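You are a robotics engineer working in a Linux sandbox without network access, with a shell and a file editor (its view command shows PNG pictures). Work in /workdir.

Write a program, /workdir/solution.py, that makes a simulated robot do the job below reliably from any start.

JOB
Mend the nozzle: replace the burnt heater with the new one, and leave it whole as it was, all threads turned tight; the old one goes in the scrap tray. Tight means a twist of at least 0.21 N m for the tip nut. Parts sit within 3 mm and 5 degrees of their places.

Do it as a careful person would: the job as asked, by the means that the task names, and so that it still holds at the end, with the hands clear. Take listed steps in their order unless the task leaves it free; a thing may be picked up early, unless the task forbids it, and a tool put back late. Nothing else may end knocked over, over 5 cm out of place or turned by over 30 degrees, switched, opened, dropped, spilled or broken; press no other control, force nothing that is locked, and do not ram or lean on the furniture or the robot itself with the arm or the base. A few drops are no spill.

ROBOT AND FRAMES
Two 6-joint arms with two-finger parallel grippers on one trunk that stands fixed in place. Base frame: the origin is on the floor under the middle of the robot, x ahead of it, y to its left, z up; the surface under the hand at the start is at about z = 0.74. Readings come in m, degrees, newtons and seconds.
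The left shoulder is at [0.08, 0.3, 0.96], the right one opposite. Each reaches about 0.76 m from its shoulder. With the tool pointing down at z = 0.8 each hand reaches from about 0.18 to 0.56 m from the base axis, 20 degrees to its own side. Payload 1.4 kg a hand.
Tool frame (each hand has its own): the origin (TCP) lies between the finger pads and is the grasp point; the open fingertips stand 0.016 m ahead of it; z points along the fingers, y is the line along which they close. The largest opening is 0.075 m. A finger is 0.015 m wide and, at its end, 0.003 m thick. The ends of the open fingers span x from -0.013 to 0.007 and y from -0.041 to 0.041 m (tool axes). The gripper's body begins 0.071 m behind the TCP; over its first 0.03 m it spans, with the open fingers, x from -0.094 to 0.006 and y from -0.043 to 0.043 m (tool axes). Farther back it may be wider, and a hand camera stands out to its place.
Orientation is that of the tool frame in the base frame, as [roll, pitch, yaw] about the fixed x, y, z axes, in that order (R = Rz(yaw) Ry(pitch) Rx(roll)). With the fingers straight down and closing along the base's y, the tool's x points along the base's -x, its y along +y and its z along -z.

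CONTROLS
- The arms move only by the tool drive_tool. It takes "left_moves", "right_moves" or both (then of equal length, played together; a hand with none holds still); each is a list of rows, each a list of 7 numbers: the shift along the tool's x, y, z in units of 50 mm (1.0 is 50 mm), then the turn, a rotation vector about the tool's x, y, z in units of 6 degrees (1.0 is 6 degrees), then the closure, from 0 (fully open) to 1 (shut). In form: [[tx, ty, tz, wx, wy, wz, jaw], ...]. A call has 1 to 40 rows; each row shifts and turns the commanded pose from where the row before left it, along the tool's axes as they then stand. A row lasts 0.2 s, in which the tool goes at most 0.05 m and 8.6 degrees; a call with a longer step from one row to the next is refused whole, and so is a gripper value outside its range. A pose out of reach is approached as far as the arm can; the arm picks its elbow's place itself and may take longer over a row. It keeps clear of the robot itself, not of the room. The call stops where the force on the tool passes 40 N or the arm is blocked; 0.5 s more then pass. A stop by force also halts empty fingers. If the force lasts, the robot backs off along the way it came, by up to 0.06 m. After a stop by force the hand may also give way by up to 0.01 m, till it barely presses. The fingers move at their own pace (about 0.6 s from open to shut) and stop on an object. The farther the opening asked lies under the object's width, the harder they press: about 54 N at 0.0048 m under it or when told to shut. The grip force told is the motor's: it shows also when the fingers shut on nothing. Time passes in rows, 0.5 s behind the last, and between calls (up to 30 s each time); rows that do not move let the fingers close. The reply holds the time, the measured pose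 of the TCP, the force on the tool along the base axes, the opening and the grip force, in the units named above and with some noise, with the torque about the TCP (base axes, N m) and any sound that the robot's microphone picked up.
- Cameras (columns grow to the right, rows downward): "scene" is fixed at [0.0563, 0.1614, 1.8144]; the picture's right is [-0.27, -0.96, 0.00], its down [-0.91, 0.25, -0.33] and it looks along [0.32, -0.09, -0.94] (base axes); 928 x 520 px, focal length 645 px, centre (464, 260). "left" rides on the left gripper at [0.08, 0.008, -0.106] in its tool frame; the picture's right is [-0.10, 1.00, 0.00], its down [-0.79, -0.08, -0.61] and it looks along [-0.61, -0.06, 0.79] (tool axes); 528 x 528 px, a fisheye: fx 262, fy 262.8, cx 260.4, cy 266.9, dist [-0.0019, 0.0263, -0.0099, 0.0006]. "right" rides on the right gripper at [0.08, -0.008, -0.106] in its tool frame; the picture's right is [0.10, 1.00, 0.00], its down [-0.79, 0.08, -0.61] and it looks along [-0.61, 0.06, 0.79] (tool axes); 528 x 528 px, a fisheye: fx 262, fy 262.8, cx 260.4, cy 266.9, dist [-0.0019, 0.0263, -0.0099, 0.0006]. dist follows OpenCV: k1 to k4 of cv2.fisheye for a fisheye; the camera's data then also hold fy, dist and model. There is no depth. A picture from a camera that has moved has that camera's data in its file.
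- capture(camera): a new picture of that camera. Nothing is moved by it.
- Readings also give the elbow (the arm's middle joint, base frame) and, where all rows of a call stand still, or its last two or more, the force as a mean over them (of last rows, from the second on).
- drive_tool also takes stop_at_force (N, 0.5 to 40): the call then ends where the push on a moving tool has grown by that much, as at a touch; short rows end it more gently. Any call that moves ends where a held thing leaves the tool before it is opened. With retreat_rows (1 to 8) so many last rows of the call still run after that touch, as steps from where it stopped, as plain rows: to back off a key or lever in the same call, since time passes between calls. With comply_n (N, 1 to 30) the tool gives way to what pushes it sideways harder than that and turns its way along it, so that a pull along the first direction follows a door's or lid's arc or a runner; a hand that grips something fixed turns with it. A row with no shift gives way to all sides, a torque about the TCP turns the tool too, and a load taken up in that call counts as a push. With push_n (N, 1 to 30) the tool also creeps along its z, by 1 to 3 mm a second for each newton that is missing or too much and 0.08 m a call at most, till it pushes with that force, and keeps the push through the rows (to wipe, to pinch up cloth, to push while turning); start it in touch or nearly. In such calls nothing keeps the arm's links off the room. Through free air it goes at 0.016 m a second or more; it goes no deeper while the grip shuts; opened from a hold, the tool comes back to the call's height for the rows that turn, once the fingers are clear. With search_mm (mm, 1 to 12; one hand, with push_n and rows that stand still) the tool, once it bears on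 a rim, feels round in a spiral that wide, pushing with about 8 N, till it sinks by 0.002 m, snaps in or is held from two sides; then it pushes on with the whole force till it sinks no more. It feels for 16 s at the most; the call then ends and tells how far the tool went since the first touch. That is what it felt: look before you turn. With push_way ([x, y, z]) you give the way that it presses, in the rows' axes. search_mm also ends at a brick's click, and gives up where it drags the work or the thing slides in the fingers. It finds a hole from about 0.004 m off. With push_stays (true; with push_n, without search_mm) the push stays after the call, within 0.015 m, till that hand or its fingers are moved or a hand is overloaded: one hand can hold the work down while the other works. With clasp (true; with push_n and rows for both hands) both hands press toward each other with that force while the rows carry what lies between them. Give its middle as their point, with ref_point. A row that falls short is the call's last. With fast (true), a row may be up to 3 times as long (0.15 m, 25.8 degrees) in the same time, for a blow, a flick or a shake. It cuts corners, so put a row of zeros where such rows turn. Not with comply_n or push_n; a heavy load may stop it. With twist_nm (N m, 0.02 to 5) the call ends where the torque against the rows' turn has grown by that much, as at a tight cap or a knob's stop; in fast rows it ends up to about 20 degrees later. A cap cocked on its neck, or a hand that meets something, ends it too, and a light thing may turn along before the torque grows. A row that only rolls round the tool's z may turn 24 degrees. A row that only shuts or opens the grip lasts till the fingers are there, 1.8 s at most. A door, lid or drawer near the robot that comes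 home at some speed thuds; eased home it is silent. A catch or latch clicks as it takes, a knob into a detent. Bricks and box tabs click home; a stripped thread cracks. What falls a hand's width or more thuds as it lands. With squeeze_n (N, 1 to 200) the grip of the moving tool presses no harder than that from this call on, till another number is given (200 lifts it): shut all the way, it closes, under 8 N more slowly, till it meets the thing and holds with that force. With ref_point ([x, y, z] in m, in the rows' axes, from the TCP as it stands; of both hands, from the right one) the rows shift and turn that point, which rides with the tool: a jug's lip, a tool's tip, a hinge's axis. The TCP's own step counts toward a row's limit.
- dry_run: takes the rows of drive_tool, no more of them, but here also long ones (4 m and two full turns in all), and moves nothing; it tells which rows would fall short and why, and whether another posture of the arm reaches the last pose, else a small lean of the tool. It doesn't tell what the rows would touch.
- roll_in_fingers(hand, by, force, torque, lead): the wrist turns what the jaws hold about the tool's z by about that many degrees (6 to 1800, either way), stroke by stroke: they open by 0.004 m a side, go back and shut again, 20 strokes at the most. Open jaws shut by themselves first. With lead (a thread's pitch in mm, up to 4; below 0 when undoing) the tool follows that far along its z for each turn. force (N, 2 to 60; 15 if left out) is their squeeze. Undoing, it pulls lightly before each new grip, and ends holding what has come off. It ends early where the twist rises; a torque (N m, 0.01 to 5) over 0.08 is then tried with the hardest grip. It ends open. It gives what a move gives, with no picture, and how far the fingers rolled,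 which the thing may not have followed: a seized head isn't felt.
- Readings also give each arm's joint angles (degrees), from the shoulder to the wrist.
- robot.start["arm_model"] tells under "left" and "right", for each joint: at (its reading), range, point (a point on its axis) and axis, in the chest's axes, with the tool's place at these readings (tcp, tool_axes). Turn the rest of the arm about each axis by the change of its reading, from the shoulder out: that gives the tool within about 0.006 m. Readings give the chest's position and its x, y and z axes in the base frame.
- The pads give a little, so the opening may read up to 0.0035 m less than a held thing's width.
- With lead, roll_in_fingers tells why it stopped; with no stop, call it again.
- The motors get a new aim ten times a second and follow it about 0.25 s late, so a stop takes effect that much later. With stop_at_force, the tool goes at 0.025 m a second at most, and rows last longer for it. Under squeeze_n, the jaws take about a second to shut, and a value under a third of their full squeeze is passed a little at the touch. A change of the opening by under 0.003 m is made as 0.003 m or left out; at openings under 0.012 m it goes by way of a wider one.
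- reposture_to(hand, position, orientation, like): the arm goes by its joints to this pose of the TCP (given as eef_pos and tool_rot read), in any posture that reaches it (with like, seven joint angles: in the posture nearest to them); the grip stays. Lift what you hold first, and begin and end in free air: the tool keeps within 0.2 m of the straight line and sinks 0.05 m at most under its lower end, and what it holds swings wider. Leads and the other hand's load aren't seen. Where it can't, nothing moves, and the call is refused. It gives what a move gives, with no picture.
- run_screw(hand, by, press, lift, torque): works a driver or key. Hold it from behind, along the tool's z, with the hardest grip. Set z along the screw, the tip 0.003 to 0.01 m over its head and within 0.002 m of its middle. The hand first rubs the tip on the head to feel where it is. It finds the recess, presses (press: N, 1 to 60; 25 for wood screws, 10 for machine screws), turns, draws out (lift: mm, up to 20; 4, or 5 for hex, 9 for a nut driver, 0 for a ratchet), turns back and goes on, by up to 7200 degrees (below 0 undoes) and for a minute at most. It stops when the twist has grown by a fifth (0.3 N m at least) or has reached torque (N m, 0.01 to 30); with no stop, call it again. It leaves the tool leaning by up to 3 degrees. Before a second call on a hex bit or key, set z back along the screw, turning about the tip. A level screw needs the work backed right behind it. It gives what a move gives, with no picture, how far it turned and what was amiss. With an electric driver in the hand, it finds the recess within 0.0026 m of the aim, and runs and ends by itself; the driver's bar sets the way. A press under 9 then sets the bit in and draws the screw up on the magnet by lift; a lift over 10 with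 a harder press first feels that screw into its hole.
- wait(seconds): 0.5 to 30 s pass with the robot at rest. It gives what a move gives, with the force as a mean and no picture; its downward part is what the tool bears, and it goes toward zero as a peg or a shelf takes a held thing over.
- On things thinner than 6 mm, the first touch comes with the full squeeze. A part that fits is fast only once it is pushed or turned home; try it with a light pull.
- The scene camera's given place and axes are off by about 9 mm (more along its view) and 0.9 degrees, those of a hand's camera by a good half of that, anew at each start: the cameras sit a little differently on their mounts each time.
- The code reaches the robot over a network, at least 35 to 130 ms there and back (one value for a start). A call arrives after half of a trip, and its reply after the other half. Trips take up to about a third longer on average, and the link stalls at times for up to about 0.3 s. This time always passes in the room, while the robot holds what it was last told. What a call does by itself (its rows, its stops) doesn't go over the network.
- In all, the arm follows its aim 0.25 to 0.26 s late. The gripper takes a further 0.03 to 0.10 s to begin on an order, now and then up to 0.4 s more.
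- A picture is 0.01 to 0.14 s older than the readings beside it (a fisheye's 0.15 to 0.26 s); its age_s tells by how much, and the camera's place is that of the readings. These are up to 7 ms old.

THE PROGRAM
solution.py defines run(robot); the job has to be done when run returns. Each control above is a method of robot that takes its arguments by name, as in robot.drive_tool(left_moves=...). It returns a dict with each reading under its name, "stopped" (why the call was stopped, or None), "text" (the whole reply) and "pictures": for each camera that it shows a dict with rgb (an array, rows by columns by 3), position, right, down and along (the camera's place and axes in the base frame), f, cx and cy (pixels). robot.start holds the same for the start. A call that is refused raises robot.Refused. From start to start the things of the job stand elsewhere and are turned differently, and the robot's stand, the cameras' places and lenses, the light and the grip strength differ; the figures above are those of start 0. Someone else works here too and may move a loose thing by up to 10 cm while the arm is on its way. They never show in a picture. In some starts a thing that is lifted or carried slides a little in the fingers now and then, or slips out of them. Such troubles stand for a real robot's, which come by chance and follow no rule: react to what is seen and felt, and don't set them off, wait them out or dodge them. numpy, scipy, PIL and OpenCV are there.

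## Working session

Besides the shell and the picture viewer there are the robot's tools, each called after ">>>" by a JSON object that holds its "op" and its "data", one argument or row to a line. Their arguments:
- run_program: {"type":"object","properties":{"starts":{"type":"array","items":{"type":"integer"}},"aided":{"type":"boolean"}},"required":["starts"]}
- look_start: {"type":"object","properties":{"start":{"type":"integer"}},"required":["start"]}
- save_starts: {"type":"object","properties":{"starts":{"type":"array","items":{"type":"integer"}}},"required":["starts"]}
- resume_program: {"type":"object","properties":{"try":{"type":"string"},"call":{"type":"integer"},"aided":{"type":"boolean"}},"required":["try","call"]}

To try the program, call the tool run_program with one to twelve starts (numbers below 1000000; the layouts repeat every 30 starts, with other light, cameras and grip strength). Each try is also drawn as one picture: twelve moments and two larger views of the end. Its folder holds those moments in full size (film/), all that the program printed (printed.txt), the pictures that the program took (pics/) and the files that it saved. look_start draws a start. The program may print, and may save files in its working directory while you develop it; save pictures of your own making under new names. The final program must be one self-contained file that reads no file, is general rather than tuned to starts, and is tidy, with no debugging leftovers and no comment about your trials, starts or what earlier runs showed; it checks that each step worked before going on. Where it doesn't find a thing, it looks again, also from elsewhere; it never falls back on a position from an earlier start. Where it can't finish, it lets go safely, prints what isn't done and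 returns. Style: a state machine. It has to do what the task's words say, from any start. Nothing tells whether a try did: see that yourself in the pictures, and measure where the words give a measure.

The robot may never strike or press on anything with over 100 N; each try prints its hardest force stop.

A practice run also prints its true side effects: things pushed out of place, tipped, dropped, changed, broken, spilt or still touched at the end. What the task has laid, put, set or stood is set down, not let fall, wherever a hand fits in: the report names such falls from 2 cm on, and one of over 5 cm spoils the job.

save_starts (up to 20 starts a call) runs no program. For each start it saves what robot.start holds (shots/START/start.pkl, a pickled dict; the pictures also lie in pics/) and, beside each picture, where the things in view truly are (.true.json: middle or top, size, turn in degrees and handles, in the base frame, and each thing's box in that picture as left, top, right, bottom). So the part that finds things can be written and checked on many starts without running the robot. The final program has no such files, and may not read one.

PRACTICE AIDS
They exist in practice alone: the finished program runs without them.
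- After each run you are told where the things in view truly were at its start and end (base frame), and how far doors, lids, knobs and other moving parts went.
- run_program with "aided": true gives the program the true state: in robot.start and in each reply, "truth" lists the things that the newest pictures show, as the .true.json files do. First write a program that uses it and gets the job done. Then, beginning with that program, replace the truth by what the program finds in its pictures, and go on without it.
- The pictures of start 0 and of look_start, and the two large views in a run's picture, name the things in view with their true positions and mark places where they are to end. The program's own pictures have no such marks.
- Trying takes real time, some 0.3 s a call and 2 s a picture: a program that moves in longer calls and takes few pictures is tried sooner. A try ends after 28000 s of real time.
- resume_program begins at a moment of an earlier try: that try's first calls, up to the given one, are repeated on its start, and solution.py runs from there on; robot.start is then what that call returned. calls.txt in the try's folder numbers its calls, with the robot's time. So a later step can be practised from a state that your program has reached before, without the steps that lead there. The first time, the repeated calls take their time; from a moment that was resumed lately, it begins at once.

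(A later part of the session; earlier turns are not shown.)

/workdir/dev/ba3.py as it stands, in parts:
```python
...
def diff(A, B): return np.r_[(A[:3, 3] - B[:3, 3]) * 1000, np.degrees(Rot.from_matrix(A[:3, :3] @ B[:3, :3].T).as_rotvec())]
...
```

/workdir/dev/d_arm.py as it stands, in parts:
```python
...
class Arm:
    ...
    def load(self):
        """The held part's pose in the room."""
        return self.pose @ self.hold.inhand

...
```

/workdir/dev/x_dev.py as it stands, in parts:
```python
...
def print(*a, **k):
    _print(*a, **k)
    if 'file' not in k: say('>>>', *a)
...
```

View /workdir/pics/a.png

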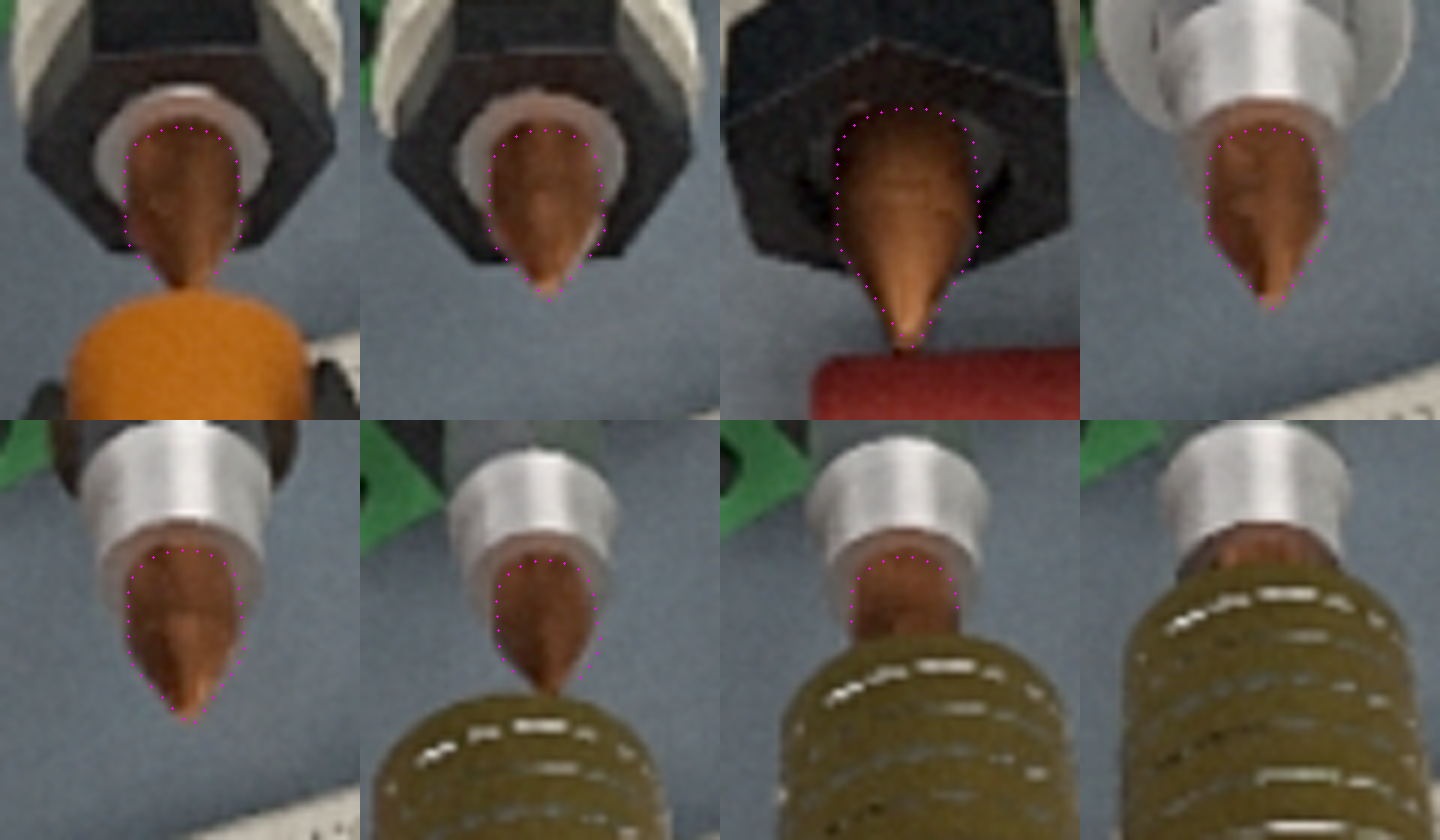

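```bash
cd /workdir; grep -E ' [l] n=|==' runs/018_start0/dev.txt | awk '/\[ 186 /,/\[ 328 /' | cut -c1-150 | sed 's/  */ /g' | awk 'NR%1==0' | cut -c1-125 | head -130
```

```text
[ 186 298.8] == park part=tip nut arm=left stack=3 cpu=5
[ 187 305.2] l n=26 foot=[-27.4 190.2 66.4] hd=0.8 lag=[-0.8 0.3 1.3 -1.3 -0.3 -1.1] F=[0. 0. 0.] Mz=0.01 gap=28.0 
[ 189 307.1] l n=4 foot=[-28.8 199.4 5.4] hd=0.5 lag=[ 0. 0.3 0.6 -0.6 0.2 0.1] F=[-2. -0. 1.] Mz=0.0 gap=28.0 
[ 190 308.4] l n=2 foot=[-30.7 199. 1.1] hd=0.5 lag=[ 0.2 0.4 0.6 -1. -0.1 0.6] F=[1. 0. 0.] Mz=-0.01 gap=28.0 
[ 191 309.7] l n=2 foot=[-26.4 199.1 0.7] hd=0.5 lag=[ 0.4 0.2 0.8 -0.5 0.1 0.6] F=[ 1. 0. -0.] Mz=0.0 gap=28.0 
[ 192 311.0] l n=2 foot=[-26.7 198.9 -1.4] hd=0.6 lag=[ 0.4 0.9 0.5 -0.5 -0.2 0.5] F=[-2. 0. 4.] Mz=-0.01 gap=28.0 
[ 193 312.3] l n=2 foot=[-26.6 198.5 -1.5] hd=0.5 lag=[ 0.3 1.3 0.7 -1. -0.5 0.5] F=[-1. 0. 5.] Mz=-0.02 gap=28.0 
[ 194 313.1] l n=1 grip=[-19.7 198.8 17.8] hd=0.4 lag=[ 0.2 -0. 0.1 -0.1 0. 0.1] F=[-2. -0. -0.] Mz=0.01 gap=28.0 
[ 195 314.2] l n=0 grip=[-19.8 198.8 17.8] hd=0.4 lag=[ 0.1 0. 0.1 -0.1 0. 0.1] F=[-1. -1. 0.] Mz=0.02 gap=53.0 
[ 196 315.8] l n=4 grip=[-21. 199.1 76.5] hd=0.3 lag=[ 0.1 -1.2 -1.1 1.4 -0.1 0.2] F=[ 1. -0. -0.] Mz=0.03 gap=53.0 
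[ 197 315.8] == take_off part=insulating ring arm=left stack=3 cpu=6
[ 198 317.0] l n=0 grip=[-21.3 198.4 76. ] hd=0.5 lag=[-0. -1.2 -1.1 1.4 -0.1 0.1] F=[-0. -1. -1.] Mz=-0.04 gap=61.0 
[ 199 321.5] l n=18 grip=[ -1.6 3. 181. ] hd=-24.7 lag=[ 0.4 1. -1.3 -0.2 0.1 -0.1] F=[-2. 1. -1.] Mz=0.02 gap=61.0 
[ 201 323.3] l n=3 grip=[ 2.1 -3.7 124.5] hd=-25.3 lag=[-0.2 0.3 1. -0.1 -0.2 0.4] F=[-1. 2. 0.] Mz=-0.01 gap=61.0 
[ 203 324.6] l n=1 grip=[ 1. -1.9 119.3] hd=-25.0 lag=[-0.3 -1.1 1.3 -0.3 -0.2 0.3] F=[ 1. -1. 0.] Mz=-0.01 gap=61.0 
[ 204 325.7] l n=1 grip=[ -1.5 -1.5 117.5] hd=-25.2 lag=[-0.3 -1.4 0.9 0.5 -0.3 -0.2] F=[ 1. 0. -0.] Mz=0.0 gap=61.0 
[ 205 326.7] l n=1 grip=[ 0.1 -1. 120.3] hd=-25.0 lag=[-0.3 -1.3 -0.4 0.6 0.6 0.3] F=[ 0. -1. -1.] Mz=-0.03 gap=61.0 
[ 206 327.8] l n=1 grip=[ 1. 0.1 121.6] hd=-24.8 lag=[-0.4 -1.2 0.5 0.7 0.3 0.1] F=[ 2. -1. -0.] Mz=-0.04 gap=61.0 
[ 207 328.9] l n=1 grip=[ 0.2 -0.8 121. ] hd=-25.0 lag=[-0.5 0.7 0.2 0.8 -0.4 0.1] F=[-1. 0. 0.] Mz=-0.02 gap=61.0 
[ 208 329.9] l n=1 grip=[ 0.1 0.8 117.9] hd=-24.8 lag=[-0.5 0.3 0.2 0.7 0.1 0. ] F=[-2. 1. 0.] Mz=-0.03 gap=61.0 
[ 209 331.0] l n=1 grip=[ 2.5 -1. 119.4] hd=-24.9 lag=[-0.4 -1. 0.7 0. -0.3 0. ] F=[-1. 1. -1.] Mz=0.0 gap=61.0 
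[ 210 332.1] l n=1 grip=[ -0.2 1.4 119. ] hd=-24.8 lag=[ 0. -1.3 0.8 0.2 0.3 0.1] F=[-0. 1. -0.] Mz=0.0 gap=61.0 
[ 211 333.1] l n=1 grip=[ -0.3 -1. 119.4] hd=-25.1 lag=[ 0. -1.5 1. -0.5 -0.6 0.1] F=[ 1. -1. -0.] Mz=-0.03 gap=61.0 
[ 212 334.0] l n=1 grip=[ 2.9 -2.4 122.4] hd=-25.2 lag=[ 0. -0.2 0.9 -0.2 0. 0.1] F=[-2. 1. 1.] Mz=0.01 gap=61.0 
[ 213 335.6] l n=0 grip=[ 3.3 -1.9 122.5] hd=-25.1 lag=[ 0. -0.1 0.8 -0.1 -0.2 0.1] F=[-1. 1. -0.] Mz=0.02 gap=35.8 {'squeeze
[ 213 335.6] == draw_off part=insulating ring arm=left stack=3 cpu=6
[ 214 338.3] l n=9 foot=[ 2.1 -1.2 165.5] hd=-25.2 lag=[-0.1 -0.8 -0.6 1.3 -0.5 0. ] F=[-1. 0. -1.] Mz=0.0 gap=35.8 
[ 215 338.3] == park part=insulating ring arm=left stack=2 cpu=6
[ 216 344.5] l n=25 foot=[-120.1 162.1 60.7] hd=-6.2 lag=[-0.2 -0.7 1. 0.5 0.2 0.3] F=[-1. -1. 1.] Mz=0.03 gap=35.8 
[ 218 346.2] l n=3 foot=[-119.5 162.3 3.2] hd=-6.0 lag=[-0.6 -0.7 1.2 0.4 0.3 0.3] F=[-0. 0. 1.] Mz=0.03 gap=35.8 
[ 219 347.7] l n=3 foot=[-117.4 163. 0.3] hd=-5.9 lag=[-0.4 -0.6 1.2 0.2 0.3 0.2] F=[1. 1. 1.] Mz=0.01 gap=35.8 
[ 220 349.1] l n=3 foot=[-118.3 163.4 -1.1] hd=-5.7 lag=[-0.4 -0.2 1.3 -0.2 0.3 0.1] F=[-1. -1. 3.] Mz=0.02 gap=35.8 
[ 221 350.6] l n=3 foot=[-118. 163.4 -1.3] hd=-5.6 lag=[-0.5 1. 1.5 -1.1 0.1 -0.1] F=[-2. 0. 10.] Mz=-0.01 gap=35.8 
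[ 222 351.4] l n=1 grip=[-111.5 162.1 13.7] hd=-5.8 lag=[-0.1 -0. 0.3 -0.1 0.1 0.1] F=[-2. 1. -0.] Mz=0.0 gap=35.8 
[ 223 352.5] l n=0 grip=[-111.3 162. 13. ] hd=-5.8 lag=[-0.1 -0.2 0.2 0.2 0.1 0.1] F=[-2. 1. 1.] Mz=0.0 gap=60.8 
[ 224 354.2] l n=4 grip=[-106.2 161.6 76.2] hd=-6.0 lag=[ 0. -1.6 0.2 1.1 0. 0.1] F=[-0. 0. -1.] Mz=0.01 gap=60.8 
[ 225 354.2] == take_off part=shield tube arm=left stack=2 cpu=7
[ 226 355.4] l n=0 grip=[-106.1 161.6 76.5] hd=-6.0 lag=[ 0. -1.6 0.3 1.1 0. 0.1] F=[-1. -1. -2.] Mz=0.0 gap=60.8 
[ 227 361.1] l n=24 grip=[ 3.3 -2.9 181.8] hd=-25.1 lag=[-0. 0.5 -0.5 1.5 -0.1 0.1] F=[-2. 1. -1.] Mz=0.01 gap=60.8 
[ 229 363.2] l n=5 grip=[-0.4 -1.6 97.8] hd=-25.2 lag=[-0.2 0.6 0.8 -0.8 -0.1 0.1] F=[0. 0. 1.] Mz=0.0 gap=60.8 
[ 231 364.6] l n=1 grip=[ 0.3 -2.6 93.9] hd=-25.2 lag=[-0.3 -1. 1.6 -1.4 -0.4 0.1] F=[ 0. -0. -0.] Mz=0.0 gap=60.8 
[ 232 365.6] l n=1 grip=[-2. 0.5 88.8] hd=-24.8 lag=[-0.5 -1.3 0.7 -0.9 0.1 0.2] F=[ 0. -0. -1.] Mz=0.01 gap=60.8 
[ 233 366.7] l n=1 grip=[-1.6 0.7 93.9] hd=-24.9 lag=[-0.5 -1.2 -0.3 -0.2 -0.5 -0.2] F=[ 1. -1. -1.] Mz=0.04 gap=60.8 
[ 234 367.8] l n=1 grip=[ 0.1 -0.6 93.2] hd=-25.1 lag=[-0.2 0.6 0.6 -0.5 -0.4 0.4] F=[-0. 0. 0.] Mz=0.05 gap=60.8 
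[ 235 368.9] l n=1 grip=[-1.1 0.2 94. ] hd=-25.1 lag=[-0.2 0.1 0.1 -0.5 -0.1 0.1] F=[ 1. -1. -1.] Mz=0.05 gap=60.8 
[ 236 371.0] l n=0 grip=[-1.1 0.1 93.6] hd=-25.1 lag=[-0.1 0.1 0. -0.4 -0.1 0.1] F=[-2. 2. -0.] Mz=0.0 gap=36.5 {'squeeze_n':
[ 236 371.0] == draw_off part=shield tube arm=left stack=2 cpu=7
[ 237 374.9] l n=15 foot=[ -3.6 1.5 165. ] hd=-25.3 lag=[-0.1 -0.3 -0.4 -0.2 -0. 0.1] F=[-1. 1. -2.] Mz=-0.04 gap=36.5 
[ 238 374.9] == park part=shield tube arm=left stack=1 cpu=7
[ 239 381.1] l n=24 foot=[-132. 84.2 62.7] hd=-21.0 lag=[-0.4 0.6 0.2 -1.5 -0.2 0.1] F=[-0. 0. -1.] Mz=0.0 gap=36.5 
[ 241 383.1] l n=3 foot=[-125.3 86.6 5.3] hd=-20.3 lag=[ 0. 0.5 0.2 -0.2 -0.2 0.3] F=[-1. 0. -0.] Mz=0.0 gap=36.5 
[ 242 384.6] l n=2 foot=[-124.6 86.8 0.1] hd=-20.1 lag=[ 0.2 0.2 0.3 -0.5 0.2 0.3] F=[-0. 0. -0.] Mz=0.05 gap=36.5 
[ 243 385.7] l n=1 foot=[-123.7 85.9 0.3] hd=-20.2 lag=[ 0.3 0. 0.7 -0.9 -0.1 0.3] F=[-0. 1. -2.] Mz=-0.01 gap=36.5 
[ 244 387.0] l n=2 foot=[-123.8 85.9 -2. ] hd=-20.2 lag=[ 0.3 0.9 0.7 -1. -0. 0.2] F=[0. 1. 4.] Mz=-0.02 gap=36.5 
[ 245 388.2] l n=2 foot=[-123.7 85.9 -2.1] hd=-20.3 lag=[ 0.3 1.4 0.9 -1.7 -0. 0.3] F=[-1. 1. 6.] Mz=-0.03 gap=36.5 
[ 246 389.1] l n=1 grip=[-124.6 86.3 34.2] hd=-20.3 lag=[ 0.1 0. 0. -0. 0. 0. ] F=[-1. 0. 0.] Mz=0.03 gap=36.5 
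[ 247 390.1] l n=0 grip=[-124.4 86.5 34.2] hd=-20.4 lag=[ 0.1 -0. 0. -0. -0. 0.2] F=[-1. 0. 0.] Mz=0.05 gap=60.5 
[ 248 391.8] l n=4 grip=[-121.9 85.7 99.6] hd=-20.4 lag=[-0.1 -0.7 -0.4 1.1 0. 0. ] F=[ 0. 0. -1.] Mz=0.02 gap=60.5 
[ 249 391.8] == take_off part=burnt heater arm=left stack=1 cpu=8
[ 250 393.9] l n=0 grip=[-121.6 85.5 100.9] hd=-20.6 lag=[-0.1 -0.7 -0.1 0.7 0. 0. ] F=[-0. -1. 0.] Mz=-0.01 gap=53.5 
[ 251 399.0] l n=21 grip=[ 1.7 0.1 185.3] hd=-25.1 lag=[ 0.2 0.8 -0.2 0.5 0.2 0.5] F=[-2. 1. -0.] Mz=0.01 gap=53.5 
[ 253 401.2] l n=5 grip=[ 3.3 -1.4 98. ] hd=-25.1 lag=[-0. 0.8 0.8 -0.1 -0.1 0.4] F=[ 1. -0. 0.] Mz=-0.01 gap=53.5 
[ 255 402.6] l n=1 grip=[ 1.7 -0.9 93.1] hd=-25.1 lag=[-0. -0.7 1.2 -0.5 -0.4 0.5] F=[ 2. -1. -0.] Mz=0.0 gap=53.5 
[ 256 403.6] l n=1 grip=[-0.2 1.3 89.4] hd=-24.7 lag=[-0. -0.3 0.6 -0.1 0.1 0.5] F=[-0. -0. -0.] Mz=-0.02 gap=53.5 
[ 257 404.7] l n=1 grip=[ 1. -0.4 91.4] hd=-25.0 lag=[-0. 0.7 -0.3 0.6 -0.5 -0.2] F=[-2. 0. -1.] Mz=0.04 gap=53.5 
[ 258 405.8] l n=1 grip=[-0.4 -0.1 91.1] hd=-25.0 lag=[ 0. 0.2 0.6 0.3 -0.5 0.4] F=[-1. 0. 0.] Mz=0.03 gap=53.5 
[ 259 406.6] l n=1 grip=[-0.3 0.1 91.4] hd=-25.0 lag=[ 0. 0. 0. -0.1 -0.1 0. ] F=[-2. 0. 0.] Mz=0.0 gap=53.5 
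[ 260 409.2] l n=0 grip=[-0. 0.3 91.4] hd=-25.1 lag=[-0.1 0.1 -0.1 0.1 -0.2 0.1] F=[-1. -0. -0.] Mz=-0.02 gap=29.5 {'squeeze_
[ 260 409.2] == draw_off part=burnt heater arm=left stack=1 cpu=9
[ 261 413.3] l n=16 foot=[ -0.2 0.5 168.3] hd=-25.2 lag=[ 0. 0.1 -0.4 0.4 -0.2 0.2] F=[-2. 1. -2.] Mz=0.0 gap=29.5 
[ 262 413.3] == park part=burnt heater arm=left stack=0 cpu=10
[ 263 418.1] l n=15 foot=[-124.6 -105.2 63.3] hd=-45.8 lag=[ 0. 0.7 -0. -0.1 -0.1 0.2] F=[-0. 0. -0.] Mz=0.03 gap=29.5 
[ 265 420.1] l n=3 foot=[-123.1 -106.9 5.5] hd=-46.1 lag=[ 0.2 -0.2 1.7 -1.5 0.3 0.6] F=[ 1. 0. -1.] Mz=0.01 gap=29.5 
[ 266 421.5] l n=2 foot=[-124.3 -106.1 0.9] hd=-46.1 lag=[ 0.1 -1. 0.6 -0.6 0. 0.6] F=[ 2. -1. -1.] Mz=-0.03 gap=29.5 
[ 267 422.6] l n=1 foot=[-124.4 -106. 0.4] hd=-46.1 lag=[ 0.1 0.2 0.8 -1.1 -0. 0.6] F=[-0. -0. -0.] Mz=0.01 gap=29.5 
[ 268 423.8] l n=2 foot=[-123.9 -106.8 -1.3] hd=-46.0 lag=[ 0. 0.9 0.6 -0.9 -0.1 0.5] F=[-1. 2. 2.] Mz=-0.03 gap=29.5 
[ 269 425.1] l n=2 foot=[-124.1 -107.1 -1.5] hd=-46.1 lag=[ 0. 1.2 0.8 -1.4 -0.3 0.6] F=[-1. 2. 5.] Mz=-0.02 gap=29.5 
[ 270 426.0] l n=1 grip=[-123.7 -107.5 40.7] hd=-46.1 lag=[-0. 0. 0.1 -0.1 0. 0.1] F=[-1. 1. 0.] Mz=-0.02 gap=29.5 
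[ 271 427.0] l n=0 grip=[-123.6 -107.6 40.6] hd=-46.2 lag=[ 0.1 -0. 0.1 -0.1 0. 0.1] F=[ 0. -1. 0.] Mz=0.02 gap=53.5 
[ 272 428.7] l n=4 grip=[-123.3 -107.5 103.5] hd=-46.2 lag=[-0.1 -0.8 -0.8 1. -0.1 0.1] F=[ 0. 0. -1.] Mz=0.01 gap=53.5 
[ 273 428.7] == pick_up part=burnt heater arm=left stack=0 cpu=11
[ 274 435.7] l n=23 grip=[-143.5 313.4 213.7] hd=24.0 lag=[-0.1 -1.1 0.2 0.9 0.1 0.1] F=[ 1. -0. -1.] Mz=-0.02 gap=53.5 
[ 276 441.2] == pick_up part=burnt heater arm=right stack=0 cpu=12
[ 280 448.8] == pick_up part=burnt heater arm=right stack=0 cpu=14
[ 297 469.6] == scrap part=burnt heater arm=right stack=0 cpu=16
[ 306 484.3] == pick_up part=new heater arm=right stack=0 cpu=16
[ 307 487.9] == pick_up part=new heater arm=left stack=0 cpu=17
[ 308 488.8] l n=0 grip=[-143.8 314.2 215.9] hd=24.1 lag=[ 0. -0.8 0.3 0.7 0.1 0.2] F=[ 0. 0. -0.] Mz=-0.03 gap=53.5 
[ 309 494.9] l n=26 grip=[-193.1 -128.4 106.7] hd=-65.4 lag=[ 0.1 0.8 0.3 -0.3 -0.8 -0.2] F=[0. 0. 1.] Mz=-0.02 gap=53.5 
[ 311 496.4] l n=2 grip=[-194.1 -134. 72.2] hd=-65.9 lag=[ 0.2 0.6 0.6 -0. -0.6 0.5] F=[0. 0. 0.] Mz=0.0 gap=53.5 
[ 313 497.8] l n=1 grip=[-196.1 -132.6 37. ] hd=-65.9 lag=[-0. 0.2 0.5 0.1 -0.8 0.8] F=[-0. 0. 2.] Mz=-0.01 gap=53.5 
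[ 314 499.1] l n=1 grip=[-197.8 -131.8 37. ] hd=-65.5 lag=[-0.1 -1.1 0.2 0.5 -0.8 0.5] F=[ 0. -1. -1.] Mz=-0.01 gap=53.5 
[ 315 500.2] l n=1 grip=[-197.2 -131.3 38.3] hd=-66.0 lag=[-0.2 -1.4 0.2 0.3 -0.3 0.1] F=[-1. -0. -0.] Mz=-0.02 gap=53.5 
[ 316 501.2] l n=1 grip=[-194.1 -134.4 42.6] hd=-65.8 lag=[-0.2 -0.9 0.5 0. -0.5 0.5] F=[ 0. -1. -0.] Mz=0.0 gap=53.5 
[ 317 502.3] l n=1 grip=[-195.2 -132.4 40.4] hd=-65.5 lag=[-0. 0.8 0.2 0.6 -0.4 0.5] F=[ 2. -0. -0.] Mz=-0.05 gap=53.5 
[ 318 503.4] l n=1 grip=[-196.7 -131.1 39. ] hd=-65.7 lag=[ 0.3 0.7 -0. 0.6 -0.5 0.2] F=[ 0. 2. -0.] Mz=-0.01 gap=53.5 
[ 319 504.4] l n=1 grip=[-195.9 -132.6 39.6] hd=-65.6 lag=[ 0.2 -0.6 -0.6 0.7 -0.5 0.3] F=[ 0. -0. -1.] Mz=-0.01 gap=53.5 
[ 320 505.5] l n=1 grip=[-194.1 -131.5 39.5] hd=-65.5 lag=[ 0.1 -0.4 -0.7 1.1 -0.2 0.4] F=[ 1. 1. -0.] Mz=0.01 gap=53.5 
[ 321 506.6] l n=1 grip=[-195.6 -131.7 40.7] hd=-65.6 lag=[ 0.3 -0.6 -0.5 0.8 -0.7 0.5] F=[-1. 0. -0.] Mz=0.01 gap=53.5 
[ 322 507.5] l n=1 grip=[-195.3 -131.1 40.5] hd=-65.7 lag=[ 0.1 -0. 0. -0. -0.2 0.2] F=[-0. -1. -0.] Mz=0.01 gap=53.5 
[ 323 509.6] l n=0 grip=[-195.4 -131.2 40.5] hd=-65.7 lag=[ 0.1 -0. 0. -0.1 -0.1 0.1] F=[ 0. -0. 0.] Mz=-0.01 gap=28.8 {'sque
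[ 324 511.3] l n=4 foot=[-197.7 -128.6 57.3] hd=-65.7 lag=[-0.1 -1.1 -1.2 0.9 -0.5 0.3] F=[ 0. 1. -2.] Mz=0.01 gap=28.8 
[ 325 511.3] == put_on part=new heater arm=left stack=0 cpu=17
[ 326 516.7] l n=18 foot=[ -3.5 -0.6 170.4] hd=-25.3 lag=[-0.6 1. -1.4 0.7 -0.1 0.4] F=[-2. 1. -3.] Mz=-0.02 gap=28.8 
[ 328 518.2] l n=1 foot=[ 1.1 1.2 158. ] hd=-24.7 lag=[-0.1 1.2 -0.2 0.2 -0.6 -0.3] F=[ 1. -1. -1.] Mz=-0.01 gap=28.8 
```

```bash
cd /workdir; python3 - <<'E'
import numpy as np
np.set_printoptions(precision=2,suppress=True,linewidth=200)
for s in (0,1):
    r=np.load(f'runs/016_start{s}/rec.npy'); d=np.diff(r[:86,1],axis=0); dc=np.diff(r[:86,0,0])
    print(np.corrcoef((d*np.sign(dc)[:,None]).T))
r=np.load(f'runs/016_start0/rec.npy')
for k in range(20,70): print(k, r[k,0,0].round(1), ((r[k,1]-r[k-1,1])*100).round().astype(int), (r[k,0]-r[k,1]))
E
```

```text
[[ 1.    0.05  0.06  0.1   0.62  0.4 ]
 [ 0.05  1.   -0.37  0.65  0.09  0.14]
 [ 0.06 -0.37  1.   -0.46 -0.1  -0.03]
 [ 0.1   0.65 -0.46  1.    0.17  0.14]
 [ 0.62  0.09 -0.1   0.17  1.    0.57]
 [ 0.4   0.14 -0.03  0.14  0.57  1.  ]]
[[ 1.    0.22  0.01  0.3   0.84  0.47]
 [ 0.22  1.   -0.3   0.64  0.2   0.05]
 [ 0.01 -0.3   1.   -0.3  -0.01  0.02]
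 [ 0.3   0.64 -0.3   1.    0.25  0.11]
 [ 0.84  0.2  -0.01  0.25  1.    0.58]
 [ 0.47  0.05  0.02  0.11  0.58  1.  ]]
20 1.4 [ -4   0   2 -11   2   5] [ 0.2   0.24 -0.07 -0.2   0.31  0.16]
21 1.3 [ 3  2 -5  3  1  3] [ 0.07  0.13 -0.12 -0.33  0.2   0.03]
22 1.2 [ -2  -7   3 -25  10  -2] [-0.02  0.1  -0.25 -0.18 -0.   -0.05]
23 1.1 [-10   1  -4   2 -13 -10] [-0.01 -0.01 -0.31 -0.3   0.03 -0.06]
24 1.0 [ -6   4 -27 -17   5  13] [-0.06 -0.15 -0.14 -0.23 -0.12 -0.29]
25 0.9 [  0   1 -22   1  -3 -10] [-0.15 -0.26 -0.03 -0.34 -0.19 -0.29]
26 0.8 [ -2  -8   3 -26  -3 -11] [-0.23 -0.29 -0.16 -0.18 -0.26 -0.28]
27 0.7 [-6 -6  5 -9 -2 -6] [-0.28 -0.33 -0.31 -0.18 -0.35 -0.32]
28 0.6 [-14   3 -25   2  -1  -4] [-0.23 -0.46 -0.16 -0.3  -0.44 -0.38]
29 0.5 [ -2   6 -26   0  -4 -11] [-0.31 -0.62  0.   -0.4  -0.5  -0.36]
30 0.4 [-25  -5 -28 -37 -21 -34] [-0.16 -0.67  0.19 -0.13 -0.39 -0.13]
31 0.3 [-10   4  -7   4   6 -10] [-0.16 -0.8   0.16 -0.26 -0.56 -0.13]
32 0.2 [ 1 -6  3 -7  1  1] [-0.27 -0.85  0.03 -0.29 -0.66 -0.24]
33 0.1 [  0  -4   2 -27  -6  10] [-0.38 -0.9  -0.09 -0.12 -0.7  -0.44]
34 -0.0 [-22 -14  -7   0 -18 -48] [-0.26 -0.87 -0.11 -0.22 -0.62 -0.06]
35 -0.1 [-11  -9  13 -13   0  -1] [-0.25 -0.88 -0.34 -0.19 -0.72 -0.15]
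36 -0.2 [ -4   7 -67  21   2   5] [-0.31 -1.04  0.23 -0.49 -0.84 -0.3 ]
37 -0.3 [-12 -26  10 -14 -28 -20] [-0.29 -0.88  0.04 -0.45 -0.66 -0.2 ]
38 -0.4 [-7  0  2 -2 -3 -7] [-0.32 -0.98 -0.08 -0.53 -0.73 -0.23]
39 -0.5 [-11 -15  -4 -31 -20  -1] [-0.31 -0.93 -0.15 -0.32 -0.63 -0.32]
40 -0.6 [-12 -22   8 -46 -29 -20] [-0.29 -0.81 -0.32  0.04 -0.44 -0.22]
41 -0.7 [-1  4 -8  4 -1 -1] [-0.37 -0.95 -0.34 -0.1  -0.54 -0.31]
42 -0.8 [-26  -3 -52   5 -13  -6] [-0.21 -1.02  0.08 -0.25 -0.51 -0.35]
43 -0.9 [-14   1  -9   8 -33 -31] [-0.17 -1.14  0.07 -0.43 -0.28 -0.14]
44 -1.0 [-7  0 -2  2 -3 -7] [-0.2  -1.23 -0.01 -0.55 -0.35 -0.17]
45 -1.1 [  5 -42   9 -48  11   5] [-0.35 -0.92 -0.21 -0.18 -0.56 -0.32]
46 -1.2 [-15  -7   7 -10 -22  -4] [-0.3  -0.95 -0.38 -0.18 -0.44 -0.38]
47 -1.3 [ -8   3 -36   4 -22 -26] [-0.32 -1.08 -0.12 -0.32 -0.32 -0.22]
48 -1.4 [-6  0  0  0 -2 -5] [-0.36 -1.18 -0.22 -0.42 -0.39 -0.27]
49 -1.5 [ -8 -31  -4 -24   0   2] [-0.38 -0.96 -0.27 -0.27 -0.49 -0.39]
50 -1.6 [-8  5 -6  2  1  2] [-0.4  -1.11 -0.31 -0.39 -0.6  -0.51]
51 -1.7 [-31 -10   5 -34 -54 -28] [-0.19 -1.11 -0.46 -0.15 -0.16 -0.33]
52 -1.6 [  5   0   1 -10  -2  -4] [-0.14 -1.01 -0.36  0.05 -0.04 -0.19]
53 -1.5 [13 -6  3  2 11  3] [-0.17 -0.85 -0.3   0.13 -0.05 -0.12]
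54 -1.4 [  5 -16   4   2  -2  -5] [-0.12 -0.59 -0.24  0.21  0.07  0.03]
55 -1.3 [ 7 -1 -2  2  3  7] [-0.09 -0.48 -0.12  0.29  0.14  0.06]
56 -1.2 [ -1   3  -7  34 -10  -1] [ 0.02 -0.41  0.04  0.05  0.34  0.18]
57 -1.1 [ 5 -1  1 -1 32  5] [ 0.07 -0.31  0.14  0.16  0.12  0.23]
58 -1.0 [ -4  -2   3   0 -12  -4] [ 0.21 -0.19  0.21  0.26  0.34  0.37]
59 -0.9 [  2  10 -12  42   2   1] [ 0.29 -0.19  0.43 -0.06  0.42  0.46]
60 -0.8 [11  1  6 -7 17 37] [ 0.28 -0.09  0.47  0.11  0.35  0.18]
61 -0.7 [10 -6  8 18  5  9] [0.28 0.07 0.48 0.04 0.41 0.19]
62 -0.6 [ 7  0  2 -2 -1 -3] [0.32 0.17 0.57 0.16 0.52 0.33]
63 -0.5 [ 4  4 28  7 -2 -6] [0.38 0.22 0.38 0.18 0.64 0.49]
64 -0.4 [ 8  1  7  1 16 35] [0.4  0.31 0.41 0.28 0.58 0.24]
65 -0.3 [22  5 -7 32 15 11] [0.28 0.36 0.58 0.06 0.53 0.23]
66 -0.2 [16 -6 22 -6 -1 -4] [0.22 0.52 0.46 0.22 0.65 0.36]
67 -0.1 [16 14  8 17 34 33] [0.16 0.47 0.47 0.15 0.4  0.14]
68 0.0 [ 4 24 -1  7 -2 -6] [0.22 0.33 0.58 0.18 0.52 0.3 ]
69 0.1 [ 7 -5 56 -2  3  7] [0.25 0.48 0.12 0.3  0.59 0.33]
```

```bash
cd /workdir/dev && wc -l *.py mk.sh && cat mk.sh && cat a_geom.py d_arm.py
```

```text
   209 a_geom.py
   237 b_vision.py
   205 b_vision0.py
    22 ba0.py
    25 ba1.py
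    13 ba2.py
    30 ba3.py
    20 ba4.py
    20 ba5.py
    29 ba6.py
   109 c_arm0.py
   140 c_parts.py
   105 c_things.py
   202 d_arm.py
    26 e1.py
    33 e10.py
    24 e2.py
    13 e3.py
    26 e4.py
    37 e5.py
    54 e6.py
    23 e7.py
     9 e8.py
    22 e9.py
    97 e_room.py
   541 f_job.py
    85 fing.py
    18 fing2.py
   100 fit0.py
    30 kin0.py
    69 lib.py
    56 lib0.py
    19 t1.py
    15 t2.py
    46 t3.py
    16 t4.py
    10 t5.py
    11 t6.py
    26 view.py
    46 vis0.py
    98 x_dev.py
     1 mk.sh
  2917 total
cd /workdir/dev; cat a_geom.py b_vision.py c_things.py c_parts.py d_arm.py e_room.py f_job.py "$@" > ../solution.py; python3 -m py_compile ../solution.py && date
import itertools
import math
from collections import namedtuple
from functools import cached_property

import cv2
import numpy as np
from scipy.spatial import ConvexHull
from scipy.spatial.transform import Rotation

# ---------------------------------------------------------------------------
# Geometry helpers. Lengths are in metres, angles in degrees, poses are 4 x 4.
# ---------------------------------------------------------------------------
MM = 0.001
UP = np.array([0.0, 0.0, 1.0])
TABLE_Z = 0.74


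def unit(v):
    v = np.asarray(v, float)
    return v / (np.linalg.norm(v, axis=-1, keepdims=True) + 1e-12)


def length(v):
    return float(np.linalg.norm(v))


def turn(vector):
    """Rotation matrix of a rotation vector."""
    return cv2.Rodrigues(np.radians(np.asarray(vector, float)))[0]


def turn_of(matrix):
    return Rotation.from_matrix(matrix).as_rotvec(degrees=True)


def pose(position=(0, 0, 0), rotation=None):
    result = np.eye(4)
    result[:3, 3] = position
    if rotation is not None:
        result[:3, :3] = rotation
    return result


def inverse(p):
    return pose(-p[:3, :3].T @ p[:3, 3], p[:3, :3].T)


def apply(p, points):
    return np.asarray(points, float) @ p[:3, :3].T + p[:3, 3]


def shifted(p, shift):
    return pose(p[:3, 3] + shift, p[:3, :3])


def raised(p, height):
    return shifted(p, height * UP)


def nudged(p, step):
    """Shift a pose by step[:3] and turn it about its own origin by step[3:]."""
    return pose(p[:3, 3] + step[:3], turn(step[3:]) @ p[:3, :3])


def difference(a, b):
    """The step that nudges b onto a."""
    return np.r_[a[:3, 3] - b[:3, 3], turn_of(a[:3, :3] @ b[:3, :3].T)]


def hand_axes(heading, tilt):
    """Fingers down and leaning by tilt toward the heading, jaws level."""
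    return turn([0, 0, heading]) @ turn([0, -tilt, 0]) @ np.diag([-1.0, 1.0, -1.0])


def bearing(v):
    return math.degrees(math.atan2(v[1], v[0]))


def direction(heading):
    return np.array([math.cos(math.radians(heading)), math.sin(math.radians(heading)), 0.0])


def angle_between(a, b):
    return math.degrees(math.acos(np.clip(unit(a) @ unit(b), -1, 1)))


def wrapped(angle, period=360.0):
    return (angle + period / 2) % period - period / 2


# ---------------------------------------------------------------------------
# Kinematics, with the errors that lie between the readings and the real hand
# ---------------------------------------------------------------------------
JOINTS = [0, 1, 3, 4, 5, 6]


class Chain:
    """The arm as its readings describe it."""

    def __init__(self, start, side):
        model = start["arm_model"][side]
        chest = np.array(start["chest position"], float)
        chest = np.round(chest, 3)
        self.rest = np.array(model["at"], float)[JOINTS]
        self.limits = np.array(model["range"], float)[JOINTS]
        self.points = np.array(model["point"], float)[JOINTS] + chest
        self.axes = unit(np.array(model["axis"], float)[JOINTS])
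        axes = Rotation.from_matrix(np.array(model["tool_axes"]).T).as_matrix()
        self.tool = pose(np.array(model["tcp"]) + chest, axes)

    def frames(self, q):
        """Tool pose, and each joint's axis and a point on it."""
        rotation, shift = np.eye(3), np.zeros(3)
        axes, points = np.empty((6, 3)), np.empty((6, 3))
        for j in range(6):
            axes[j] = rotation @ self.axes[j]
            points[j] = rotation @ self.points[j] + shift
            rotation = rotation @ turn(self.axes[j] * (q[j] - self.rest[j]))
            shift = points[j] - rotation @ self.points[j]
        return pose(shift, rotation) @ self.tool, axes, points

    def forward(self, q):
        return self.frames(q)[0]

    def jacobian(self, q):
        """Step of the tool (m, degrees) for a degree of each joint."""
        tool, axes, points = self.frames(q)
        return tool, np.vstack([np.radians(np.cross(axes, tool[:3, 3] - points).T), axes.T])

    def solve(self, goal, q=None):
        """Joint angles for a tool pose, and whether they reach it."""
        q = self.rest.copy() if q is None else np.array(q, float)
        weight = np.array([200.0] * 3 + [1.0] * 3)
        for _ in range(40):
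            tool, jac = self.jacobian(q)
            error = difference(goal, tool) * weight
            if np.abs(error).max() < 2e-3:
                return q, True
            jac = jac * weight[:, None]
            step = np.linalg.solve(jac.T @ jac + 1e-4 * np.eye(6), jac.T @ error)
            q = q + step * min(1.0, 20.0 / np.abs(step).max())
            q[2] = max(q[2], 18.0)
        return q, False

    def room(self, q):
        """Degrees left to the nearest joint limit or to a stretched elbow."""
        return min((q - self.limits[:, 0]).min(), (self.limits[:, 1] - q).min(), (q[2] - 30.0) / 2)

    def weight_torques(self, q):
        tool, axes, points = self.frames(q)
        centres = np.array([(points[1] + points[2]) / 2, (points[2] + points[3]) / 2,
                            (points[3] + points[4]) / 2, points[5], apply(tool, [-0.035, 0, -0.09])])
        weights = -9.81 * np.array([1.4, 1.0, 0.45, 0.4, 0.7])
        torques = np.zeros(6)
        for j in range(1, 5):
            lever = weights[j - 1:] @ (centres[j - 1:] - points[j])
            torques[j] = axes[j, 0] * lever[1] - axes[j, 1] * lever[0]
        return torques


class Calibration:
    """Joint offsets, sag and a shift, fitted to hand poses seen by the camera."""

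    PRIOR = np.r_[np.zeros(9), 0.07, 0.2, 0.5, 1.3]
    SPREAD = np.r_[3, 0.8, 0.8, 3, 2, 2, 20, 20, 10, 0.03, 0.12, 0.15, 0.25]
    NOISE = np.array([1.2 * MM] * 3 + [0.2] * 3)
    PLAY = -0.16

    def __init__(self, chain):
        self.chain = chain
        self.values = self.PRIOR.copy()
        self.sightings = []
        self.trim = np.zeros(6)

    def real_joints(self, q, side):
        sag = np.r_[0, self.values[9:], 0] * self.chain.weight_torques(q)
        return q + self.values[:6] + sag + np.r_[self.PLAY * side, np.zeros(5)]

    def modelled(self, q, side):
        return shifted(self.chain.forward(self.real_joints(q, side)), self.values[6:9] * MM)

    def forward(self, q, side):
        """Real tool pose; side tells which way the first joint last moved."""
        return nudged(self.modelled(q, side), self.trim)

    def solve(self, goal, q, side=0.0):
        """The readings at which the real tool is at the goal."""
        goal = shifted(nudged(goal, -self.trim), -self.values[6:9] * MM)
        real, reached = self.chain.solve(goal, self.real_joints(q, side))
        for _ in range(3):
            q = q + real - self.real_joints(q, side)
        return q, reached

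    def learn(self, q, side, seen):
        self.sightings = [s for s in self.sightings if np.abs(s[0] - q).max() > 4][-24:]
        self.sightings.append((q.copy(), side, seen))
        for _ in range(2):
            rows = [np.diag(1 / self.SPREAD)]
            errors = [(self.PRIOR - self.values) / self.SPREAD]
            for joints, way, where in self.sightings:
                jac = self.chain.jacobian(self.real_joints(joints, way))[1]
                sag = (jac * self.chain.weight_torques(joints))[:, 1:5]
                rows.append(np.hstack([jac, np.eye(6)[:, :3] * MM, sag]) / self.NOISE[:, None])
                errors.append(difference(where, self.modelled(joints, way)) / self.NOISE)
            self.values = self.values + np.linalg.lstsq(np.vstack(rows), np.concatenate(errors), rcond=None)[0]
        self.trim = difference(seen, self.modelled(q, side))


# ---------------------------------------------------------------------------
# One arm: friction-compensated moves of the real hand
# ---------------------------------------------------------------------------
FULL_GAP = 0.075


class Trouble(Exception):
    """A step didn't work; the text says what was seen or felt."""


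def hand_at(point, heading, tilt):
    """The tool pose that has the middle of the pads at a point."""
    axes = hand_axes(heading, tilt)
    return pose(np.asarray(point) - axes @ GRIP_POINT, axes)


def balls(points, radius=0.0):
    return np.c_[points, np.full(len(points), radius)]


def hand_balls(gap):
    """Centres and radii of balls that outline the hand, in the tool's frame."""
    finger = []
    for z in np.linspace(15, -58, 8):
        back, thickness = (np.interp(z, [-58, -36, -13, 15], sizes) for sizes in ([-94, -48, -29, -6], [26, 17, 8, 3]))
        finger += [[x, y, z] for x in np.linspace(back, 8, 2 + int(-back // 20)) for y in (0, thickness)]
    palm = [[x, y, -60] for x in range(-90, 11, 20) for y in range(-50, 51, 20)]
    return np.vstack([balls(on_finger(np.array(finger) * MM, side, gap)) for side in (1, -1)]
                     + [balls(np.array(palm) * MM, 2 * MM),
                        balls(np.array([[-44, 0, z] for z in range(-115, -260, -35)]) * MM, 50 * MM),
                        balls(np.array([[x, 0, -120] for x in (15, 35, 55)]) * MM, 15 * MM),
                        balls(np.array([[85, 0, -112]]) * MM, 30 * MM)])


class Hold:
    """A part between the jaws; inhand is its pose in the tool's frame."""

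    def __init__(self, part, inhand):
        self.part, self.inhand = part, inhand
        self.shown = 0.0

    @classmethod
    def planned(cls, part, tilt):
        return cls(part, inverse(hand_at(part.grip * UP, 0, tilt)))

    @classmethod
    def taken(cls, part, foot, tool):
        """The hold that jaws get when they shut on a part that stands at foot."""
        hold = cls.planned(part, -math.degrees(math.asin(tool[2, 0])))
        hold.inhand[:3, 3] = apply(inverse(tool), foot) * [1, 0, 1]
        return hold

    def tool(self, foot, heading):
        """The tool pose that has the part upright with its lower end at foot."""
        axis = self.inhand[:3, 2]
        across = unit([0, 1, 0] - axis * axis[1])
        rotation = turn([0, 0, heading]) @ np.array([np.cross(across, axis), across, axis])
        return pose(foot - rotation @ self.inhand[:3, 3], rotation)

    def balls(self):
        radius, height = self.part.radius / MM, self.part.height / MM
        return balls(apply(self.inhand, lathe(*[(radius, z) for z in np.linspace(0, height, 4)], corners=12)))


class Arm:
    FRICTION = np.array([0.23, 0.68, 0.42, 0.42, 0.48, 0.28])

    def __init__(self, robot, side):
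        self.robot, self.side = robot, side
        self.chain = Chain(robot.start, side)
        self.calibration = Calibration(self.chain)
        self.base = self.chain.points[0]
        self.q = self.chain.rest.copy()
        self.play = 0.0
        self.note(robot.start)
        self.command = self.read.copy()
        self.jaw = 0.0
        self.hold = None
        picture = Picture(robot.start["pictures"][side])
        self.mount = fit_mount(picture, inverse(self.read) @ picture.pose, self.gap)[0]

    def note(self, reply):
        side = self.side
        rotation = Rotation.from_euler("xyz", reply[side + "_tool_rot"], degrees=True).as_matrix()
        self.read = pose(reply[side + "_eef_pos"], rotation)
        before = self.q
        self.q = self.chain.solve(self.read, np.array(reply[side + "_joint angles"])[JOINTS])[0]
        self.play = float(np.clip(self.play + (self.q[0] - before[0]) / abs(Calibration.PLAY), -1, 1))
        self.gap = reply[side + "_finger_gap"]
        self.torque = np.array(reply[side + "_torque"], float)
        self.text = reply["text"]

    @property
    def pose(self):
        return self.calibration.forward(self.q, self.play)

    @property
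    def heading(self):
        return wrapped(bearing(self.pose[:3, 1]) - 90)

    @property
    def load(self):
        """The held part's pose in the room."""
        return self.pose @ self.hold.inhand

    @property
    def lag(self):
        return self.chain.solve(self.command, self.q)[0] - self.q

    def heading_to(self, point):
        return bearing(point - self.base)

    def joints_for(self, goal, near=None, room=2.0):
        """Joint readings that put the real hand at the goal, or None if it is out of reach."""
        q, reached = self.calibration.solve(goal, self.q if near is None else near, self.play)
        return q if reached and self.chain.room(q) >= room else None

    def grips(self, part):
        return -4 * MM < self.gap - part.width < 3 * MM

    def send(self, commands, rest=0, **options):
        """Play commanded tool poses, one row each (more where a step is long); False if a guard ends it."""
        rows = []
        scale = 3 if options.get("fast") else 1
        for goal in commands:
            step = difference(goal, self.command)
            count = math.ceil(max(length(step[:3]) / 0.045, length(step[3:]) / 8.2, 1e-6) / scale)
            for _ in range(count):
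                axes = self.command[:3, :3].T
                rows.append([*axes @ step[:3] / count / 0.05, *axes @ step[3:] / count / 6, self.jaw])
                self.command = nudged(self.command, step / count)
        rows = np.array(rows + [[0.0] * 6 + [self.jaw]] * rest).tolist()
        for first in range(0, len(rows), 40):
            reply = self.robot.drive_tool(**{self.side + "_moves": rows[first:first + 40]}, **options)
            self.note(reply)
            if reply["stopped"]:
                self.command = self.read.copy()
            if self.hold and not self.grips(self.hold.part):
                raise Trouble(f"the {self.hold.part.name} has left the fingers")
            if reply["stopped"] and "twist_nm" not in options:
                raise Trouble(f"the {self.side} hand was stopped: {reply['stopped']}")
            if reply["stopped"]:
                return False
        return True

    def line(self, goals, step, swing):
        """Joint readings along straight lines of the real hand through the goals."""
        here, path = self.pose, [self.q]
        for goal in goals:
            way = difference(goal, here)
            count = max(1, math.ceil(length(way[:3]) / step), math.ceil(length(way[3:]) / swing))
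            for k in range(1, count + 1):
                path.append(self.joints_for(nudged(here, way * k / count), path[-1], room=0.0))
                if path[-1] is None:
                    raise Trouble(f"the {self.side} hand can't reach {goal[:3, 3].round(3)}")
            here = goal
        return path[1:]

    def follow(self, path, rest=1, **options):
        """Follow joint readings, each joint led by what its friction takes."""
        commands, before = [], self.q
        for q in path:
            lead = self.FRICTION * np.clip((q - before) / 0.12, -1, 1)
            commands.append(self.chain.forward(q + lead))
            before = q
        return self.send(commands, rest, **options)

    def move(self, *goals, step=0.02, swing=7.5, **options):
        return self.follow(self.line(goals, step, swing), **options)

    def settle(self, goal, within=0.8):
        """Close in on a pose to about so many mm; a joint that sticks is pushed harder each time."""
        for _ in range(9):
            q = self.joints_for(goal, room=0.0)
            if q is None or length(difference(goal, self.pose) * [1000, 1000, 700, 0.7, 0.7, 0.7]) < within:
                break
            way, lag = np.sign(q - self.q), self.lag
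            lead = way * np.clip(way * lag, self.FRICTION, self.FRICTION + 0.6)
            idle = np.clip(lag, -self.FRICTION, self.FRICTION) / 2
            self.send([self.chain.forward(q + np.where(np.abs(q - self.q) > 0.04, lead, idle))], 1)

    def relax(self):
        """Take back whatever the hand presses with."""
        self.send([self.read])

    def resync(self):
        """In free air, a lag beyond friction means that the command was cut short at a limit."""
        most = self.FRICTION + 0.9
        if (np.abs(self.lag) > most).any():
            self.command = self.chain.forward(self.q + np.clip(self.lag, -self.FRICTION, self.FRICTION))

    def set_gap(self, gap, **options):
        self.jaw = float(np.clip(1 - gap / FULL_GAP, 0, 1))
        self.send([], 1, **options)

    def photo(self):
        picture = Picture(self.robot.capture(camera=self.side)["pictures"][self.side])
        picture.pose = self.pose @ self.mount
        picture.covers = placed_solids(inverse(self.mount), hand_solids(self.gap))
        return picture
```

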